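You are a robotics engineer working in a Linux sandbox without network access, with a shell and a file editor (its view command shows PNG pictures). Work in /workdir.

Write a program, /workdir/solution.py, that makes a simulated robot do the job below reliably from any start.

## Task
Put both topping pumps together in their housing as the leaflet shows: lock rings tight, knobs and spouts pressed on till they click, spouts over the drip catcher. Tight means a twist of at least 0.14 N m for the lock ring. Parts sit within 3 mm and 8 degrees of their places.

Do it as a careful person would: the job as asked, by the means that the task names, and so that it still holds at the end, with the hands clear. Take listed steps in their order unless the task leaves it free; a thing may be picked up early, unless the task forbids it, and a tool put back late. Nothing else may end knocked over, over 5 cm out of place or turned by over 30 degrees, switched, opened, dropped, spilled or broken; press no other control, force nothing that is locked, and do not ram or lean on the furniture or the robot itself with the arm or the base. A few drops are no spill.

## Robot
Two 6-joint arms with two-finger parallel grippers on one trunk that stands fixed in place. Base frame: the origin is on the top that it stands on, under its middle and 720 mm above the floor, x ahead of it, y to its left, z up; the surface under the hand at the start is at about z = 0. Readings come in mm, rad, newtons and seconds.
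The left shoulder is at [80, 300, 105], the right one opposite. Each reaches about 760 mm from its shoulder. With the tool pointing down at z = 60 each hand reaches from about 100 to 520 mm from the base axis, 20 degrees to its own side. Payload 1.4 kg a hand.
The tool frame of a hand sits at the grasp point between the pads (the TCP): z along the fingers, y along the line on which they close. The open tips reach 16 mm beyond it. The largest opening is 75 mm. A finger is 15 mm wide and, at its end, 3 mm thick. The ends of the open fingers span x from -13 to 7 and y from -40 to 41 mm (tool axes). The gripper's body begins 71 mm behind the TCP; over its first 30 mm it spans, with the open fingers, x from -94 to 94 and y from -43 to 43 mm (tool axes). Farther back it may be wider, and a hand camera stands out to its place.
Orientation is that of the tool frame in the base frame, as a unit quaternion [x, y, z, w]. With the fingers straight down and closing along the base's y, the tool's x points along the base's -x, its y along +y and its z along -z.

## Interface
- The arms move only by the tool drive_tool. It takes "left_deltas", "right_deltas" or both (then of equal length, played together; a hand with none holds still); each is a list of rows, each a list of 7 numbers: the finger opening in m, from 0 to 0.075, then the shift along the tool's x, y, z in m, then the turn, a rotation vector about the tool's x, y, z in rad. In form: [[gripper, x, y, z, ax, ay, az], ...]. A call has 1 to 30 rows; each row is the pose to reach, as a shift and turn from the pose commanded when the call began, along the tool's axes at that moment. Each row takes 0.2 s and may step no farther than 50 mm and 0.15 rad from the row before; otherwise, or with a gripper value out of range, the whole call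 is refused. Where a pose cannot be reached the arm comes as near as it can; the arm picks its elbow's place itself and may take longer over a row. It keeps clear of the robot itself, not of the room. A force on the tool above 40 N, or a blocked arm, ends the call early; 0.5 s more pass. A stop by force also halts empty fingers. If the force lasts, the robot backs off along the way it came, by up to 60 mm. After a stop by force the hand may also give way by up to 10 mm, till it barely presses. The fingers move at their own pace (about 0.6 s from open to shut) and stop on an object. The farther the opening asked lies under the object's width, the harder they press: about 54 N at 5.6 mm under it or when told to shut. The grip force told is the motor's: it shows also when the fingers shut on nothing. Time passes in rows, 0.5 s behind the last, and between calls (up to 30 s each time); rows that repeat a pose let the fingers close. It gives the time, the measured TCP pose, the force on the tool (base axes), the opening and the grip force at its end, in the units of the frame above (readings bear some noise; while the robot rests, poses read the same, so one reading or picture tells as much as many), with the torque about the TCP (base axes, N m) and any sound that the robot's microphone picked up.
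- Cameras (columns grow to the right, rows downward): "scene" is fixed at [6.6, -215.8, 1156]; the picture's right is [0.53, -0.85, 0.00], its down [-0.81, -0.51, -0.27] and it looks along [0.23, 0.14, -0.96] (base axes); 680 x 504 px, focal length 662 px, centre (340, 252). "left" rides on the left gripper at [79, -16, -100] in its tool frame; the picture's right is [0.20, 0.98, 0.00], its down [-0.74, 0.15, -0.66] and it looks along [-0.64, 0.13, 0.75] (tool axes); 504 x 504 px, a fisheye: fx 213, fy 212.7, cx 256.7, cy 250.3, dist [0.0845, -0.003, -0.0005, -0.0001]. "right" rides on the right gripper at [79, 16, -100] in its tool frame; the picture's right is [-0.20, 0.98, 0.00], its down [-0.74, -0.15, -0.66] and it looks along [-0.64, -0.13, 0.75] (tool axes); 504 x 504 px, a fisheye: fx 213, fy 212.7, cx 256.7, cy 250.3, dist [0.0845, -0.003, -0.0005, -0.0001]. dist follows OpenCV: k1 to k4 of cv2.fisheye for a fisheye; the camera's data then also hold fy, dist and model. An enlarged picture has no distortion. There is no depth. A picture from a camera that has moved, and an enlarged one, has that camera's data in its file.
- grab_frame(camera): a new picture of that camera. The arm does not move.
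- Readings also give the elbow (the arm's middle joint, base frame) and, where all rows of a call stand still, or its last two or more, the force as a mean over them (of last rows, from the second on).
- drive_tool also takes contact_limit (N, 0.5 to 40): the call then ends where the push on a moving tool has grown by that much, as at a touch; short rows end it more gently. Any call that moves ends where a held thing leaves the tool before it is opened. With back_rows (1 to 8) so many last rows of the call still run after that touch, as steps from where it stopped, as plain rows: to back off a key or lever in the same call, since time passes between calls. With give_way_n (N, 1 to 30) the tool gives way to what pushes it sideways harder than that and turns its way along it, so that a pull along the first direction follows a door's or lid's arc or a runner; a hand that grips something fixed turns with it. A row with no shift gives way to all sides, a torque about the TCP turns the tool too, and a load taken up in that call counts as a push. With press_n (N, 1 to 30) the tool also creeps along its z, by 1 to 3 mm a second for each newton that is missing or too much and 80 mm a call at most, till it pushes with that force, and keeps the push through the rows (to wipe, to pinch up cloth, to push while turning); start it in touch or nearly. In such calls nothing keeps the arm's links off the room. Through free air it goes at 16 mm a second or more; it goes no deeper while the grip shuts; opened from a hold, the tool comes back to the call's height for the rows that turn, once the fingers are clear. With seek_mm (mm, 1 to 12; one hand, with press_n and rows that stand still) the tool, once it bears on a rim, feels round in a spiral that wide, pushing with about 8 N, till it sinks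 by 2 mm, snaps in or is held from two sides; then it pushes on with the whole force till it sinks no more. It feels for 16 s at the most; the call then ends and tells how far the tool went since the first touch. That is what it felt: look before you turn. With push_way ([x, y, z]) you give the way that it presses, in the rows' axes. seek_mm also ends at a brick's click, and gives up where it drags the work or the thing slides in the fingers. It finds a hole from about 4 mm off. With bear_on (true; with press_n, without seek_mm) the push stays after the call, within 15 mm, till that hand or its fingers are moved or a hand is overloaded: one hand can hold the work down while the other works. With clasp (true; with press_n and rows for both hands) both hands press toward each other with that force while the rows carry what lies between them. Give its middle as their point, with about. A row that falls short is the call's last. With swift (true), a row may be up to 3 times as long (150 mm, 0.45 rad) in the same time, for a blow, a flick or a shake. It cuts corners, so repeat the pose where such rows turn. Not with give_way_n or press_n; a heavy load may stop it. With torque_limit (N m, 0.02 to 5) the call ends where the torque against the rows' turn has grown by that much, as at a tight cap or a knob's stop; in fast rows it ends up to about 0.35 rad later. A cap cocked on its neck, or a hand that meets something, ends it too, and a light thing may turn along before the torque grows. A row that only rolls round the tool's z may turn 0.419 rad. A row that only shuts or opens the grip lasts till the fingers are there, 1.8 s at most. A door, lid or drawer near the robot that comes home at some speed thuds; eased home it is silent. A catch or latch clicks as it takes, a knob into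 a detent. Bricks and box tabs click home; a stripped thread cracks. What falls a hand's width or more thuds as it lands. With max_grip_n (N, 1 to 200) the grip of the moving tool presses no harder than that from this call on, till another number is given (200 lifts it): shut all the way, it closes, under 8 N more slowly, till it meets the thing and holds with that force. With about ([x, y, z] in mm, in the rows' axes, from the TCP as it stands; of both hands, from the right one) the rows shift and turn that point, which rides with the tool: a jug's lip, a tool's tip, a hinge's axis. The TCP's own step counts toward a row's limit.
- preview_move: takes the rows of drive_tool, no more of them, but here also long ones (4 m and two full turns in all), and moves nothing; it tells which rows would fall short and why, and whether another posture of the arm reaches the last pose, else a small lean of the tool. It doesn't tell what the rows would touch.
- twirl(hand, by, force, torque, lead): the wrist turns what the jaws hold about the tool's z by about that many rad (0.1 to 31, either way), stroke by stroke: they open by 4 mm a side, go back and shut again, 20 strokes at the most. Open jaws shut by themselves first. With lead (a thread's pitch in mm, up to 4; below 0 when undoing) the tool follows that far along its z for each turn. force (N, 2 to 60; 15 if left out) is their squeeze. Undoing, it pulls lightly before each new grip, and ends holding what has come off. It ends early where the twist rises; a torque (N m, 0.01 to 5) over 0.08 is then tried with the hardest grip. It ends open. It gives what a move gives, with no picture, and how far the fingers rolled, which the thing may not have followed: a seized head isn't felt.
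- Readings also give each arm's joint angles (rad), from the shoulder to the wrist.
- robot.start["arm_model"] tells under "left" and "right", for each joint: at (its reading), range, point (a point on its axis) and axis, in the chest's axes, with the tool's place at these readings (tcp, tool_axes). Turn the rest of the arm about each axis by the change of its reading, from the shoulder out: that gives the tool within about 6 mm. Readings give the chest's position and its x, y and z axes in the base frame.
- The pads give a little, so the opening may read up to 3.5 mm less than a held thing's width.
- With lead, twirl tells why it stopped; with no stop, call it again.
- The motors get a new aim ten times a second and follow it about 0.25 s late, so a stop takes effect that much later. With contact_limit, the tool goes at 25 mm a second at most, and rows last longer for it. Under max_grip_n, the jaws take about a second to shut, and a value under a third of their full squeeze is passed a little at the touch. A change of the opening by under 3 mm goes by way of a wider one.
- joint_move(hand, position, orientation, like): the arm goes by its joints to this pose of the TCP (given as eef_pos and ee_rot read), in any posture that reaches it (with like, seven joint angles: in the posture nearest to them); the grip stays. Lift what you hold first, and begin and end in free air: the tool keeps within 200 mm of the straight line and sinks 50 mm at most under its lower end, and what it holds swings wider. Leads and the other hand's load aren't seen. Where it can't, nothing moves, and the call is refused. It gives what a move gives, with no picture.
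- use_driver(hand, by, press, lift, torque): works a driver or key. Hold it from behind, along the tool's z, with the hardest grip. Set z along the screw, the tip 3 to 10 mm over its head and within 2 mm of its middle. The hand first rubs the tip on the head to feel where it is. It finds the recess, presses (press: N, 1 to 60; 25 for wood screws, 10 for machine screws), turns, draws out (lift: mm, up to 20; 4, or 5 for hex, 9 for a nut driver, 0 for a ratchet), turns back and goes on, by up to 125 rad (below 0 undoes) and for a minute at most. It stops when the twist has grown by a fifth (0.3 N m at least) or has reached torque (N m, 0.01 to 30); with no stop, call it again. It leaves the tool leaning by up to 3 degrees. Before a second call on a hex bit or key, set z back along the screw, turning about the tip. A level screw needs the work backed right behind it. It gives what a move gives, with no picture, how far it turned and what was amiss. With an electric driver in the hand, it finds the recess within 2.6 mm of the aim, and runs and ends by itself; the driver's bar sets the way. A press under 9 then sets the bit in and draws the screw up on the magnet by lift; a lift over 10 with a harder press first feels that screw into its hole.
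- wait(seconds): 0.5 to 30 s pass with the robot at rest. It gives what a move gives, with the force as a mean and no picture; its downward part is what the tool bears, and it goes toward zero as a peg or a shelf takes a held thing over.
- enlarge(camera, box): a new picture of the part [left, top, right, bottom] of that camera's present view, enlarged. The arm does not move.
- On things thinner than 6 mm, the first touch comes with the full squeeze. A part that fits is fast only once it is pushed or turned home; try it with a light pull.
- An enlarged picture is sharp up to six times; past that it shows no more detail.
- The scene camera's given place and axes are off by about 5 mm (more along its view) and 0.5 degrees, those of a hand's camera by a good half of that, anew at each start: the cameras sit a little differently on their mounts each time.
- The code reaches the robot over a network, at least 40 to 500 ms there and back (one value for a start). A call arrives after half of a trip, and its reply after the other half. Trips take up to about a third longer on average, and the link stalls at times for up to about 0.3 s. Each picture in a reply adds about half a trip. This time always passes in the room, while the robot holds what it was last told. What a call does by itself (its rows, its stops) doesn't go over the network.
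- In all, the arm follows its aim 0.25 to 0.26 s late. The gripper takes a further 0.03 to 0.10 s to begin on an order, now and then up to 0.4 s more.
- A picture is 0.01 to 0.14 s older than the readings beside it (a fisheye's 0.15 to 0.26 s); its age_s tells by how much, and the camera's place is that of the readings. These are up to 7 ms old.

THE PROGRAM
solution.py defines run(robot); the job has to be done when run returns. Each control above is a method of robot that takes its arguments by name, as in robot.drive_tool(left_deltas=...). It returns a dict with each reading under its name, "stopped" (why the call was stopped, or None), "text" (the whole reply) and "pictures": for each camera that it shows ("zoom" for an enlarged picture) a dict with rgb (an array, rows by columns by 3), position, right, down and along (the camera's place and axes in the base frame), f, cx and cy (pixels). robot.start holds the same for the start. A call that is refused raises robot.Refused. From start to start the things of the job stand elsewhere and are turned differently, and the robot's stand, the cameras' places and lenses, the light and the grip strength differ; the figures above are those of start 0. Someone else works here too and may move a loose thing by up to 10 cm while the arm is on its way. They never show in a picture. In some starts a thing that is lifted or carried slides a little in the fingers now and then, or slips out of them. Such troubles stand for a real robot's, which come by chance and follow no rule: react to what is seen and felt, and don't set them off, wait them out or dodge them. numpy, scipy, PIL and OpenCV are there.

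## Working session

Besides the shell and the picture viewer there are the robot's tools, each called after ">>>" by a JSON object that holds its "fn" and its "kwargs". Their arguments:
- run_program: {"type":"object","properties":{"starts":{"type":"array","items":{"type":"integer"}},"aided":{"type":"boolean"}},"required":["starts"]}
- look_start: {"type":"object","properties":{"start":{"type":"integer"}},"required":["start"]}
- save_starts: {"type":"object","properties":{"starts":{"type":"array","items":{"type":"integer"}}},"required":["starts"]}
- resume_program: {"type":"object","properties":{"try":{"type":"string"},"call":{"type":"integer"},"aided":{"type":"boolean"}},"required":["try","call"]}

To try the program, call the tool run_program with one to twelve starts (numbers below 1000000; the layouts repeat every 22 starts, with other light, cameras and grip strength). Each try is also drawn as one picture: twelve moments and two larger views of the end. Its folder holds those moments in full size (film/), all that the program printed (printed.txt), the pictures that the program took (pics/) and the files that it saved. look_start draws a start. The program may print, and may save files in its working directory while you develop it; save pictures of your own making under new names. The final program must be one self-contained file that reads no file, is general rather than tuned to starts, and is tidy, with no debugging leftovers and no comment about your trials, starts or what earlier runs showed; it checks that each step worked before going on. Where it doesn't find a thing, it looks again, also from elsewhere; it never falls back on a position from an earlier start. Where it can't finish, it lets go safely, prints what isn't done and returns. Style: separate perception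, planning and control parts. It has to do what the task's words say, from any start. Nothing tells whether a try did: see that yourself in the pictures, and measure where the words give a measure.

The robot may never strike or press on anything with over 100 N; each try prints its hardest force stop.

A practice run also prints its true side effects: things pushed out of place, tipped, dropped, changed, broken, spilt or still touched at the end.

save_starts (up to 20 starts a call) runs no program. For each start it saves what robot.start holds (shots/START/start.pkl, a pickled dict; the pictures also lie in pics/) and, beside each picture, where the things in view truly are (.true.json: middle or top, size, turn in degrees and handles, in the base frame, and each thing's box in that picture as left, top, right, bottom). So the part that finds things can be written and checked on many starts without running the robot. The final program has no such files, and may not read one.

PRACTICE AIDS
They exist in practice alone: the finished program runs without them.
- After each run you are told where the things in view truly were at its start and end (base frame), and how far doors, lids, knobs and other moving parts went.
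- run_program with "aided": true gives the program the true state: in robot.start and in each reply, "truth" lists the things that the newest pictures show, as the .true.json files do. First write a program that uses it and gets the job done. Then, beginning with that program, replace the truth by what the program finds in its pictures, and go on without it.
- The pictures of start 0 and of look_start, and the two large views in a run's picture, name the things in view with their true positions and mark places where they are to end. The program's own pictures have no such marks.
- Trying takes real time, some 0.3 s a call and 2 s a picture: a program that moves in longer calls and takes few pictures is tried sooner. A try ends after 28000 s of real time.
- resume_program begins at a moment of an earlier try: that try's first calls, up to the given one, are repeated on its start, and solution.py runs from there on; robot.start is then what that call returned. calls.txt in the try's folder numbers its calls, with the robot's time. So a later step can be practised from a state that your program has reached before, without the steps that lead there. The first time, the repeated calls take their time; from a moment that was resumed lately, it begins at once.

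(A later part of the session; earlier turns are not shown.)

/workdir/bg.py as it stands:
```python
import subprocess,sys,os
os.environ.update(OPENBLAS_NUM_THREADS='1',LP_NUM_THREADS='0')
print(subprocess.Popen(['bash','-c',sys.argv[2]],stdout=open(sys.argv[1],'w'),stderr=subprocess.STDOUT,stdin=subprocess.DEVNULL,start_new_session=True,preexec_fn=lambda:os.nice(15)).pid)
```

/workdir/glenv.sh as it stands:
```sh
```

```bash
cd /workdir; tail -3 train3.log; cat ctl.txt; ls; ls runs | tail -8; wc -l src/*
```

```text
17712s it 47655 heat 1.974 err 1.034 scale 0.135 aux 1.870 gn 155.8 w 287
18013s it 48338 heat 1.966 err 1.029 scale 0.135 aux 1.861 gn 156.6 w 286
18313s it 49062 heat 1.971 err 1.033 scale 0.135 aux 1.861 gn 148.3 w 286
0.35 1
__pycache__
assets
bg.py
build.py
cfg.json
ctl.txt
data
dev.py
e.py
ed.py
ema.npy
ema_a.npy
evalnet.py
exp_cal.py
fitshape.py
geo_pics.py
glenv.sh
glr.py
guard_all.pkl
guard_rows.pkl
harness.py
kin.py
kps.py
label.log
label.py
layouts.py
leaffit.py
lg.py
mkassets.py
mksurvey.py
models.py
mont.py
moved.py
nn.py
nn_old.py
par.json
pics
rect.py
rl.py
runs
shots
showval.py
sol.py
sol_a.py
solution.py
src
start0
stub.py
synth.py
t_cal.py
t_cal2.py
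t_g2.py
t_g3.py
t_g4.py
t_g5.py
t_g6.py
t_g7.py
t_goal.py
t_guard.py
t_k.py
t_near.py
t_path.py
t_plan.py
t_servo.py
t_survey.py
t_tmp.py
t_tta.py
ta.log
tb.log
tr.py
train.py
train1.log
train2.log
train3.log
train_old.py
w1.npy
w1_old.npy
w2.npy
w2_start.npy
w3.npy
w3_start.npy
weights.txt
x_guard.py
x_ring.py
017_start44
017_start61
017_start75
017_start80
018_start49
018_start66
018_start77
018_start83
   305 src/0_models.py
   679 src/1_perception.py
   476 src/2_planning.py
   126 src/3_control.py
   628 src/4_task.py
  2214 total
```

```bash
cd /workdir; (. ./glenv.sh; python3 bg.py label.log 'python3 label.py 018:49 018:66 018:77 018:83'); cat src/4_task.py
```

```text
8011


# ======================================================================================================
# TASK
# ======================================================================================================

ASIDE = [-1.5, 0.0, 1.0, 1.45, 0.0, 0.0]
SURVEY = [[-0.07, -0.01, 1.77, 1.16, -0.61, 1.78], [-1.15, -0.2, 1.86, 1.09, -0.43, 1.75],
          [-1.64, -0.44, 2.12, 1.41, -0.74, 1.26], [-1.6, -0.41, 1.96, 1.47, -0.25, 1.79],
          [0.75, -0.43, 1.84, 1.46, 0.02, 1.52], [0.36, 0.4, 1.13, 1.32, 0.33, -1.24],
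          [0.82, -0.19, 1.81, 1.36, 0.46, -1.55], [-0.2, 0.09, 1.71, 1.18, 0.52, -1.74],
          [-1.03, -0.46, 1.92, 1.47, 0.22, -1.47]]
ASIDES = (0j, 0j, 1.8 + 0j, -0.9 + 1.6j, -0.9 - 1.6j, -3 + 0j, 1.5 + 2.6j, 1.5 - 2.6j)
CAUGHT = 4.5   # a part that stays this far over its aim has caught on something


class Handler:
    """Looking, taking and letting go."""

    def __init__(self, robot):
        self.rig = Rig(robot)
        self.world = World({hand: self.rig.mount(hand) for hand in HANDS})
        self.random = np.random.default_rng(1)

    @property
    def held(self):
        return next((thing for thing in self.world.things if thing.hand), None)

    def load(self, hand):
        return self.held if self.held and self.held.hand == hand else None

    def tool(self, hand):
        return self.world.cameras[hand].links(self.rig.joints(hand))[-1]

    def joints_for(self, hand, tools):
        joints = self.world.cameras[hand].solve(tools)
        if (joint_room(hand, joints) < -0.02).any():
            raise Setback("the place is out of reach")
        return joints

    # ---- Moving

    def travel(self, hand, goal):
        """Goes to a posture round all that is in the way. Tells whether there was a way."""
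        start, load = self.rig.joints(hand), self.load(hand)
        if abs(goal - start).max() < 0.02:
            return True
        space = Space(self.world, hand, [self.rig.joints(OTHER[hand])])
        opening = load.width if load else self.rig.opening[hand]
        path = space.path(start, goal, opening, load, self.random)
        if path is not None:
            path = divided(path, 12)[1:]
            speeds = np.interp(space.clearance(path, opening, load), [15, space.FAR], [100, 200 if load else 240])
            self.rig.move({hand: path}, speeds, HANDLING[load.kind].weight if load else 0.0)
        return path is not None

    def travel_to(self, hand, tool):
        goal, other = self.joints_for(hand, tool), OTHER[hand]
        if not (self.travel(hand, goal) or self.travel(other, mirrored(other, ASIDE)) and self.travel(hand, goal)):
            raise Setback("there is no clear way")

    def reach(self, hand, *tools, speed=80, free=True):
        """Goes through tool poses in straight lines."""
        line, load = [self.tool(hand)], self.load(hand)
        for tool in tools:
            line += list(nudged(line[-1], np.outer(np.arange(1, 9) / 8, step_between(line[-1], tool))))
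        weight = HANDLING[load.kind].weight if load else 0.0
        self.rig.move({hand: self.joints_for(hand, np.array(line[1:]))}, speed, weight, free)

    def back_off(self, hand):
        """Leaves along the fingers, or lifts a held part, as far as the arm can."""
        tool, ways = self.tool(hand), np.linspace(0, STAND_OFF, 9)
        tools = shift(z=ways) @ tool if self.load(hand) else tool @ shift(z=-ways)
        joints = self.world.cameras[hand].solve(tools)
        joints = joints[:1 + np.cumprod(joint_room(hand, joints[1:]) > 0).sum()]
        gaps = Space(self.world, hand).clearance(joints, self.rig.width(hand), self.load(hand))
        gaps = gaps[np.cumprod(gaps > min(0, gaps[0]) - 2) > 0]
        if farthest := np.argmax(gaps.clip(None, 12) + 0.1 * np.arange(len(gaps))):
            self.reach(hand, tools[farthest])

    # ---- Looking

    def view(self, camera, box=None):
        picture = self.rig.picture(camera, box)
        if camera == "scene":
            return self.world.add_view(camera, picture)
        opening = None if self.rig.opening[camera] < 15 else self.rig.width(camera)
        return self.world.add_view(camera, picture, self.rig.joints(camera), opening)

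    def close_up(self, camera, point):
        """A list with an enlarged view of a point, if the camera has it in sight."""
        if camera == "scene":
            pose = camera_pose(self.rig.robot.start["pictures"][camera])
        else:
            pose = self.tool(camera) @ self.world.cameras[camera].mount
        box = self.rig.box_around(camera, carry(inv(pose), point[None])[0], 270)
        return [self.view(camera, box)] if box else []

    def look(self, hand, point=None, closely=False):
        """Takes the hand's view and, of a point, enlarged views with the other cameras, and updates the world."""
        self.world.remember(keep=5)
        cameras = [] if point is None else ["scene", OTHER[hand]] + [hand] * closely
        views = [view for camera in cameras for view in self.close_up(camera, point)] + [self.view(hand)]
        self.world.adjust()
        if part := self.held:
            tool = self.tool(part.hand)
            grips = shift(z=6) @ turn(Y, np.array([0, 0.25, -0.25, 0.5, -0.5, 0.8, -0.8])) @ shift(z=-6) @ part.in_hand
            self.world.follow(part, views, [(tool @ grip, gripped(tool, grip)) for grip in grips])
            part.in_hand = inv(tool) @ part.pose
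        if self.world.revise(views):
            self.world.adjust()
        return views

    def scan(self):
        """The scene camera's view of the table, in enlarged tiles."""
        picture = self.rig.robot.start["pictures"]["scene"]
        table = np.mgrid[-40:621:60, -800:641:60, 0:101:100].reshape(3, -1).T
        pixels = pixels_of(picture, carry(inv(camera_pose(picture)), table))
        size = np.array(picture["rgb"].shape[1::-1])
        corners = [size * (x, y) for x in (0, 0.32, 0.64) for y in (0, 0.32, 0.64)]
        return [self.view("scene", np.r_[corner, corner + 0.36 * size].astype(int).tolist()) for corner in corners
                if (abs(pixels - corner - 0.18 * size) < 0.16 * size).all(1).any()]

    def survey(self):
        """Finds the things and calibrates the arms, from postures above everything on the table."""
        world, rig = self.world, self.rig
        rig.move({hand: [np.r_[rig.joints(hand)[0], 0.1, 1.1, 1.45, 0, rig.joints(hand)[5]], mirrored(hand, ASIDE)]
                  for hand in HANDS}, 200)
        world.discover(self.scan())
        world.adjust()
        for posture in SURVEY:
            rig.move({hand: [mirrored(hand, posture)] for hand in HANDS}, 220)
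            for hand in HANDS:
                self.view(hand)
            world.adjust()
            world.discover(world.views, [kind for kind, shape in SHAPES.items() if shape.flat])
        for _ in range(2):
            for view in world.views:
                world.register(view)
            world.adjust(4)
            for thing in list(world.things):
                world.forget(thing)
            world.discover(world.views)
            world.adjust(4)

    def inspect(self, point):
        """Looks at a point with a free hand, from a new side."""
        for hand in sorted(HANDS, key=lambda hand: norm(point - SHOULDER[hand])):
            if self.load(hand):
                continue
            space = Space(self.world, hand, [self.rig.joints(OTHER[hand])])
            joints, cameras = space.viewpoints(point, (190, 330), self.random)
            before = [unit(view.pose[:3, 3] - point) for view in self.world.views if view.covers(point)]
            sameness = np.max([unit(cameras - point) @ way for way in before + [-UP]], axis=0)
            for goal in joints[np.argsort(sameness - 5 * space.sight(cameras, point).clip(-0.3, 0.15))[:3]]:
                if self.travel(hand, goal):
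                    return self.look(hand, point, closely=True)
        return []

    def search(self, kind, hints):
        """Looks for a missing thing: where there are hints first, then all over the table. Tells whether it was found."""
        grid = np.mgrid[80:541:230, -690:571:210, 10:11].reshape(3, -1).T
        points, known = [*hints, *hints, None, *self.random.permutation(grid), None], len(self.world.all(kind))
        while points and len(self.world.all(kind)) == known:
            point = points.pop(0)
            if self.scan() if point is None else self.inspect(point):
                self.world.discover([view for view in self.world.views if view.number >= self.world.last_loss])
                fresh = [spot for spot in self.world.hints(kind) if all(norm(spot - hint) > 70 for hint in hints)]
                hints, points = hints + fresh[:1], fresh[:1] * 2 + points
        return len(self.world.all(kind)) > known

    def post_watcher(self, hand, tools, point):
        """Sets the other hand where it sees a point and leaves room for this one's tool poses."""
        other = OTHER[hand]
        postures = [self.rig.joints(hand), *self.joints_for(hand, np.array(tools))]
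        choices = plan_watch(self.world, other, self.rig.joints(other), postures, point, self.random)
        any(self.travel(other, goal) for goal in [*choices, mirrored(other, ASIDE)])

    # ---- Taking and letting go

    def approach(self, move):
        """Brings the open fingers round a part, by sight."""
        part, hand, planned = move.part, move.hand, move.take
        self.rig.opening[hand] = Space(self.world, hand).roomiest_opening(planned, move.grasp["width"])
        self.travel_to(hand, planned @ shift(z=-STAND_OFF))
        if all(support_for(part, self.look(hand, point)) < 0.4 for point in (None, part.middle)) and not part.fitted:
            part.failed_grasps.append(move.grasp["pose"])
            if all(support_for(part, self.inspect(part.middle)) < 0.4 for _ in range(2)):
                self.world.forget(part)
                self.search(part.kind, [part.middle])
            raise Setback(f"the {part.kind} wasn't seen where it had been")
        for nearness in (2, 5):
            if not close_to(move.take, planned, 7, 0.15):
                raise Setback(f"the {part.kind} doesn't lie as planned")
            self.reach(hand, move.take @ shift(z=0.8 * (inv(move.take) @ self.tool(hand))[Z, 3]), move.take)
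            if not close_to(self.tool(hand), move.take, 6, 0.1):
                break
            self.look(hand)
            if close_to(self.tool(hand), move.take, nearness, 0.025 * nearness):
                return
        part.failed_grasps.append(move.grasp["pose"])
        self.back_off(hand)
        self.disturbed(part, hand)
        raise Setback(f"the fingers didn't get round the {part.kind}")

    def disturbed(self, part, hand):
        """Looks anew for a part that the fingers may have pushed."""
        self.world.remember()
        self.world.loosen(part, spread=part.belief and ADRIFT)
        self.look(hand, part.middle)

    def take(self, move):
        part, hand, width = move.part, move.hand, move.grasp["width"]
        self.approach(move)
        self.world.remember()
        opening, part.width = self.rig.opening[hand], self.rig.grip(hand, HANDLING[part.kind].squeeze)
        if not max(0.4, width - 5) < part.width < width + 5.5:
            part.failed_grasps.append(move.grasp["pose"])
            self.rig.open(hand, opening)
            self.back_off(hand)
            self.disturbed(part, hand)
            raise Setback(f"the fingers missed the {part.kind}")
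        self.world.loosen(part)
        amiss = to_step(inv(self.tool(hand)) @ move.take) * [1, 0, 1, 0, 1, 0]   # the pads set the rest right
        part.hand, part.in_hand = hand, to_pose(amiss) @ inv(move.grasp["pose"])
        if part.lift:
            self.reach(hand, *shift(z=[0, part.lift]) @ slide_clear(part) @ self.tool(hand))
            part.lift = LIFT

    def let_go(self, part):
        hand = part.hand
        self.world.remember()
        self.rig.relax(hand)
        part.pose, part.hand = self.tool(hand) @ part.in_hand, None
        self.rig.open(hand, Space(self.world, hand).roomiest_opening(self.tool(hand), part.width + 1))
        self.world.loosen(part)

    def align(self, move, height):
        """Brings the held part, by sight, right over its place."""
        part, hand = move.part, move.hand
        for _ in range(4):
            self.look(hand, move.place.mouth)
            if not close_to(inv(part.in_hand), move.grasp["pose"], 6, 0.15):
                raise Setback(f"the {part.kind} slid in the fingers")
            wanted = shift(z=height) @ move.give
            if close_to(part.pose, wanted @ part.in_hand, 3.5, 0.05):
                return
            if not close_to(self.tool(hand), wanted, 25, 0.3):
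                raise Setback("the place has moved")
            self.reach(hand, wanted)

    def height(self, move):
        """How far the held part is over its place."""
        return self.tool(move.hand)[Z, 3] - move.give[Z, 3]

    def lower(self, move, height, depth, aside=0j, feel=False):
        """Lowers the held part between two heights over its place. Gives how far it fell short."""
        hand, gate = move.hand, max(depth, height - 20)
        self.align(move, height)
        self.reach(hand, *shift(aside.real, aside.imag, [height, gate]) @ move.give, speed=25, free=False)
        if feel and self.height(move) > gate + CAUGHT:
            self.rig.seek(hand, -self.tool(hand)[Z, :3])
            aside = complex(*(self.tool(hand) - move.give)[:2, 3])
        if gate > depth and self.height(move) < gate + CAUGHT:
            self.reach(hand, shift(aside.real, aside.imag, depth) @ move.give, speed=50, free=False)
        return self.height(move) - depth

    def withdraw(self, move, height):
        self.reach(move.hand, shift(z=height - self.height(move)) @ self.tool(move.hand))

    def insert(self, move, height, depth, feel_from=len(ASIDES)):
        """Lowers the held part into or onto something. Where it catches, it is tried a little aside,
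        and from a given attempt on it feels round for the hole."""
        for attempt, aside in enumerate(ASIDES):
            if self.lower(move, height, depth, aside, feel=attempt >= feel_from) < CAUGHT or self.rig.heard("snap"):
                return
            self.withdraw(move, height)
        move.part.failed_grasps.append(inv(move.part.in_hand))
        raise Setback("it didn't go in")

    def set_down(self, move):
        self.travel_to(move.hand, shift(z=move.place.rise) @ move.give)
        if move.place.base:
            self.insert(move, move.place.rise, -1.5, feel_from=0)
        elif self.lower(move, move.place.rise, -1.5) > 16:
            self.back_off(move.hand)
            move.part.stopovers = ()
            raise Setback("something is in the way")
        self.let_go(move.part)
        self.back_off(move.hand)
        self.look(move.hand, move.part.middle)


@dataclass
class Step:
    """One step of the leaflet."""
    kind: str
    base: str            # the kind of thing that the part goes into or onto
< truncated lines 300-324 >
...a ring turns this far till it is tight
TWISTS = (0.25, 0.4)   # N m: it is tight when it withstands both, one after the other


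class Assembly(Handler):
    """The leaflet's steps."""
    PATIENCE = 12   # setbacks for each part

    def __init__(self, robot):
        super().__init__(robot)
        self.fitted = {}   # (kind, side) -> the part
        self.done = set()  # (kind, side) of those that are also tight, clicked home and turned right

    def open_sides(self, step):
        return [side for side in step.sides if (step.kind, side) not in self.fitted]

    def place(self, step, side):
        base = self.fitted.get((step.base, side)) or self.world.all(step.base)[0]
        x, y, z = step.seat
        return Place(shift(side * x, y, z + step.drop), step.stops[0] - step.drop, base)

    def assemble(self):
        self.survey()
        for kind, hints in [(kind, self.world.hints(kind)) for kind in self.world.missing()]:
            if kind in self.world.missing():
                self.search(kind, hints)
        for count, step in enumerate(STEPS + [SPOUTS], 1):   # the catcher passes the spouts, so they are checked again
            while any(map(self.open_sides, STEPS[:count])):
                self.persist(step.kind, self.make_move)
            for side in step.sides:
                if finish := {"ring": self.tighten, "spout": self.point_spout}.get(step.kind):
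                    self.persist(step.kind, finish, step, side)
                self.done.add((step.kind, side))

    def persist(self, kind, action, *subject):
        """Repeats an action, with ever less berth, until it tells that it is through."""
        spent, upset = 0, False
        while spent < self.PATIENCE:
            try:
                if upset:
                    self.recover()
                if action(*subject, daring=min(spent // 2, 3)):
                    return
                spent, upset = spent + 0.5, False
            except Setback as setback:
                print(f"{kind}: {setback}")
                spent, upset = spent + 1, True
        raise Setback(f"too many setbacks with the {kind}")

    def make_move(self, daring):
        """Brings a part of the first open step to its place, or nearer to it. Tells whether it is there."""
        step = next(filter(self.open_sides, STEPS))
        if self.held and self.held.kind != step.kind:
            self.put_aside(daring)
        for kind in (step.base, step.kind):
            if not [thing for thing in self.world.all(kind) if kind == step.base or not thing.fitted]:
                if not self.search(kind, self.world.hints(kind)):
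                    raise Setback(f"the {kind} wasn't found")
        parts = [self.held] if self.held else [part for part in self.world.all(step.kind) if not part.fitted]
        places = {self.place(step, side): side for side in self.open_sides(step)}
        move = plan_move(self.world, parts, list(places), self.random, daring)
        if not move:
            self.inspect(parts[self.random.integers(len(parts))].middle)
            raise Setback("no grasp was found")
        tools = [move.take] * (not self.held) + [move.give, shift(z=move.place.rise) @ move.give]
        self.post_watcher(move.hand, tools, move.place.mouth)
        if not self.held:
            self.take(move)
        if move.place not in places:
            self.set_down(move)
            return False
        self.put_in(step, move, places[move.place])
        return True

    def put_in(self, step, move, side):
        part, hand = move.part, move.hand
        self.travel_to(hand, shift(z=move.place.rise) @ move.give)
        try:
            {"jar": self.slip_in, "ring": self.thread_on, "catcher": self.rub_in}.get(step.kind, self.push_in)(step, move)
        except Setback:
            self.check_seat(BODIES, side, self.look(hand, move.place.mouth))
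            raise
        self.let_go(part)
        part.fitted, part.lift = True, 0.0 if step.clicks or step.kind == "ring" else move.place.rise
        self.fitted[step.kind, side] = part
        self.world.forget(part)
        self.reckon_fitted()
        self.back_off(hand)
        views = self.look(hand, move.place.mouth)
        for checked in {step.kind: step, BODIES.kind: BODIES}.values():
            self.check_seat(checked, side, views)

    def reckon_fitted(self):
        """All that is in the housing may have shifted a little; what has just gone in is expected at its seat."""
        self.world.loosen(self.world.all("housing")[0])
        for step in STEPS:
            for side in set(step.sides) - set(self.open_sides(step)):
                part, seat = self.fitted[step.kind, side], self.seat(step, side)
                if part not in self.world.things:
                    part.pose = seat
                    self.world.admit(part)
                elif step.kind in ("jar", "body"):
                    part.pose = rigid((levelling(part.pose[:3, Z]) @ part.pose)[:3, :3], [*part.pose[:2, 3], seat[Z, 3]])
                self.world.loosen(part, spread=SEATED)

    def push_in(self, step, move):
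        stops = [stop - step.drop for stop in step.stops]
        for height, depth in zip(stops, stops[1:] + [0 if step.drop or step.clicks else -1.5]):
            self.insert(move, height, depth, step.feel_from)
        if step.clicks:
            self.press_home(move)

    def slip_in(self, _, move):
        """Lowers a jar with one end leading, and lets the housing's walls guide it."""
        hand, place, space = move.hand, move.place, Space(self.world, move.hand)
        outward = np.sign(place.offset[X, 3])

        def tools(leg, end):
            x, y, z, tilt = np.transpose(leg)
            edge = place.pose @ shift(y=55 * end)
            return edge @ shift(outward * x, end * y, z) @ turn(X, -end * tilt) @ inv(edge) @ move.give

        def ease(end):
            joints = space.model.solve(tools(JAR_WAY[0] + JAR_WAY[1], end))
            room = joint_room(hand, joints).min()
            return min(room, space.clearance(joints, move.part.width).min() / 150) if room > 0 else room

        for end in sorted((-1, 1), key=ease, reverse=True) * 2:
            self.align(move, place.rise)
            if ease(end) < 0:
                continue
            for leg in JAR_WAY:
                way = tools(leg, end)
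                self.reach(hand, *way, speed=30, free=False)
                if self.tool(hand)[Z, 3] > way[-1, Z, 3] + CAUGHT + 2 * (leg is JAR_WAY[-1]):
                    break
            else:
                return
            self.withdraw(move, place.rise)
        move.part.failed_grasps.append(inv(move.part.in_hand))
        raise Setback("it didn't go in")

    def thread_on(self, step, move):
        """Brings a ring over the rod and onto the neck. Once there it takes the thread and must not rise again."""
        plunger = min(self.world.all("plunger"), key=lambda thing: norm(thing.middle - move.place.mouth))
        self.insert(replace(move, place=Place(shift(z=66), base=plunger)), 26, -19, feel_from=2)
        self.lower(move, step.stops[1], -1.5, feel=True)

    def rub_in(self, step, move):
        """Sets the catcher down and slides it round, so that no edge stays on the tray's rim."""
        if self.lower(move, step.stops[0], -1.5) > 2 * CAUGHT:
            move.part.failed_grasps.append(inv(move.part.in_hand))
            self.withdraw(move, step.stops[0])
            raise Setback("it didn't go in")
        round_trip = np.r_[0, 3, [6] * 9, 3, 0] * np.exp(1j * np.arange(13) * PI / 4)
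        self.reach(move.hand, *shift(round_trip.real, round_trip.imag, -3) @ move.give, speed=20, free=False)

    def press_home(self, move):
        """Presses the held part down, ever harder, till it clicks."""
        hand = move.hand
        for force in (4, 7, 10, 14, 18, 23, 28, 0):
            if self.rig.heard("snap", "click"):
                return
            self.rig.push(hand, self.joints_for(hand, shift(z=self.height(move)) @ move.give), force)
        move.part.failed_grasps.append(inv(move.part.in_hand))
        self.back_off(hand)
        raise Setback("it didn't click")

    def seat(self, step, side):
        return shift(z=-step.drop) @ self.place(step, side).pose

    def check_seat(self, step, side, views):
        """Looks whether a part sits where it should. If it is twice seen elsewhere, it counts as loose again."""
        if not (part := self.fitted.get((step.kind, side))):
            return
        for needed in (1.0, 2.0):
            pose = self.world.astray(part, self.seat(step, side), step.play, views, needed)
            if pose is None:
                return
            if needed < 2:
                views = views + self.inspect(pose[:3, 3])
        nearby = norm((pose - self.seat(step, side))[:3, 3]) < 12 + 0.9 * part.shape.radius and lean(pose) < 0.5
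        if part.lift or not nearby:
            del self.fitted[step.kind, side]
            part.fitted, part.lift = False, part.lift if nearby else LIFT
            self.world.loosen(part, pose, nearby and ADRIFT)
            for (kind, its_side), rider in self.fitted.items():
                if step is BODIES and its_side == side and kind != "jar":
                    self.world.forget(rider)
            raise Setback(f"the {part.kind} doesn't sit in its place")

    def point_spout(self, step, side, daring):
        """Looks where a spout points, and swivels it if that isn't straight over the tray."""
        spout, place = self.fitted["spout", side], replace(self.place(step, side), rise=0.0)
        self.world.remember()
        self.world.loosen(spout, spread=SWIVELLING)
        views = self.inspect(spout.middle)
        self.world.follow(spout, views, [(spout.pose @ turn(Z, yaw), near_to(place.pose, SWIVELLING))
                                         for yaw in (0, 0.5, -0.5, 1, -1)])
        if support_for(spout, views) < 2:
            raise Setback("the spout wasn't seen well")
        if abs(step_between(spout.pose, place.pose)[3 + Z]) < 0.075 + 0.015 * daring:
            return True
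        if not (move := plan_touch_up(self.world, spout, place, daring)):
            raise Setback("no grasp was found")
        self.post_watcher(move.hand, [move.take, move.give], spout.middle)
        self.take(move)
        try:
            self.reach(move.hand, move.give, speed=25, free=False)
        finally:
            self.let_go(spout)
            self.world.loosen(spout, spread=SWIVELLING)
        self.back_off(move.hand)
        return False

    def tighten(self, _, side, daring):
        """Screws a ring on, stroke by stroke, till a fresh grip can't turn it any more."""
        ring = self.fitted["ring", side]
        if not (stroke := plan_stroke(self.world, ring, daring)):
            raise Setback("there is no room to turn it")
        hand, arc, entry = stroke
        self.post_watcher(hand, ring.pose @ arc[::4], ring.middle)
        self.rig.opening[hand] = opening_for(RING_WIDTH)
        self.travel_to(hand, ring.pose @ arc[entry] @ shift(z=-STAND_OFF))
        self.look(hand)
        halfway = shift(z=105 + (self.fitted["body", side].pose - ring.pose)[Z, 3]) @ ring.pose
        self.reach(hand, halfway @ arc[entry])
        joints, proofs = self.joints_for(hand, halfway @ arc), 0
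        self.world.remember()
        self.world.loosen(ring, halfway, SCREWED)
        for _ in range(24):
            spinning = ring.screwed > 1.4 * THREAD   # then it lies on the neck without having taken the thread
            turned, resisted = self.stroke(hand, joints, TWISTS[proofs], feel=spinning)
            ring.screwed = ring.screwed * (resisted or not spinning) + turned
            proofs = proofs + 1 if resisted and turned < 0.5 else 0
            if proofs == len(TWISTS):
                if ring.screwed > 0.7 * THREAD:
                    break
                ring.screwed, proofs = max(0, ring.screwed - self.stroke(hand, joints[::-1], 1.0)[0]), 0   # cocked
        self.swing(hand, joints, entry)
        self.back_off(hand)
        if proofs < len(TWISTS):
            raise Setback("it didn't get tight")
        return True

    def progress(self, hand, joints):
        """Which of these postures the hand has."""
        return norm(joints - self.rig.joints(hand), axis=1).argmin()

    def swing(self, hand, joints, goal):
        """Takes the open hand along an arc of postures to one of them."""
        now = self.progress(hand, joints)
        self.rig.move({hand: joints[np.linspace(now, goal, abs(now - goal) + 1).round().astype(int)]}, 240)

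    def stroke(self, hand, joints, twist, feel=False):
        """Turns a ring along an arc of postures. Gives how far it went, and whether the twist stopped it."""
        self.swing(hand, joints, 0)
        stopped = "the fingers missed it"
        if abs(self.rig.grip(hand, min(150 * twist, 54)) - RING_WIDTH) < 6:
            if feel:
                self.rig.seek(hand, -self.tool(hand)[Z, :3])
            stopped = self.rig.follow({hand: joints + joint_give(hand, joints, -3 * UP)}, 150, rest=1, torque_limit=twist)
        self.rig.relax(hand)
        self.rig.open(hand, opening_for(RING_WIDTH))
        if stopped and "torque" not in stopped:
            raise Setback(stopped)
        return self.progress(hand, joints) * ARC_STEP, bool(stopped)

    def recover(self):
        """Gets clear after a setback, and looks for a part that has slipped."""
        part = self.held
        if part and (self.rig.slipped or self.rig.width(part.hand) < 0.4 * part.width):
            hand, part.hand = part.hand, None
            self.world.forget(part)
            self.rig.open(hand, opening_for(part.width))
            self.back_off(hand)
            self.search(part.kind, [self.tool(hand)[:3, 3] * [1, 1, 0.1]])
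        for hand in HANDS:
            if Space(self.world, hand).clearance(self.rig.joints(hand)[None], self.rig.width(hand))[0] < 8:
                self.back_off(hand)

    def put_aside(self, daring):
        if not (move := plan_set_down(self.world, self.held, self.random, daring)):
            raise Setback("there is no room to set it down")
        self.set_down(move)

    def clear_hands(self, daring):
        """Sets down what is held and takes both hands away."""
        if self.held:
            self.put_aside(daring)
        return all([self.travel(hand, mirrored(hand, ASIDE)) for hand in HANDS * 2][2:])


def run(robot):
    job = Assembly(robot)
    for stage in (job.assemble, lambda: job.persist("hands", job.clear_hands)):
        try:
            job.recover()
            stage()
        except Setback as setback:
            print(f"Stopped: {setback}.")
    undone = [("left ", "", "right ")[side + 1] + step.kind for step in STEPS for side in step.sides
              if (step.kind, side) not in job.done]
    print("Not done: " + ", ".join(undone) if undone else "Both pumps are put together.")
```

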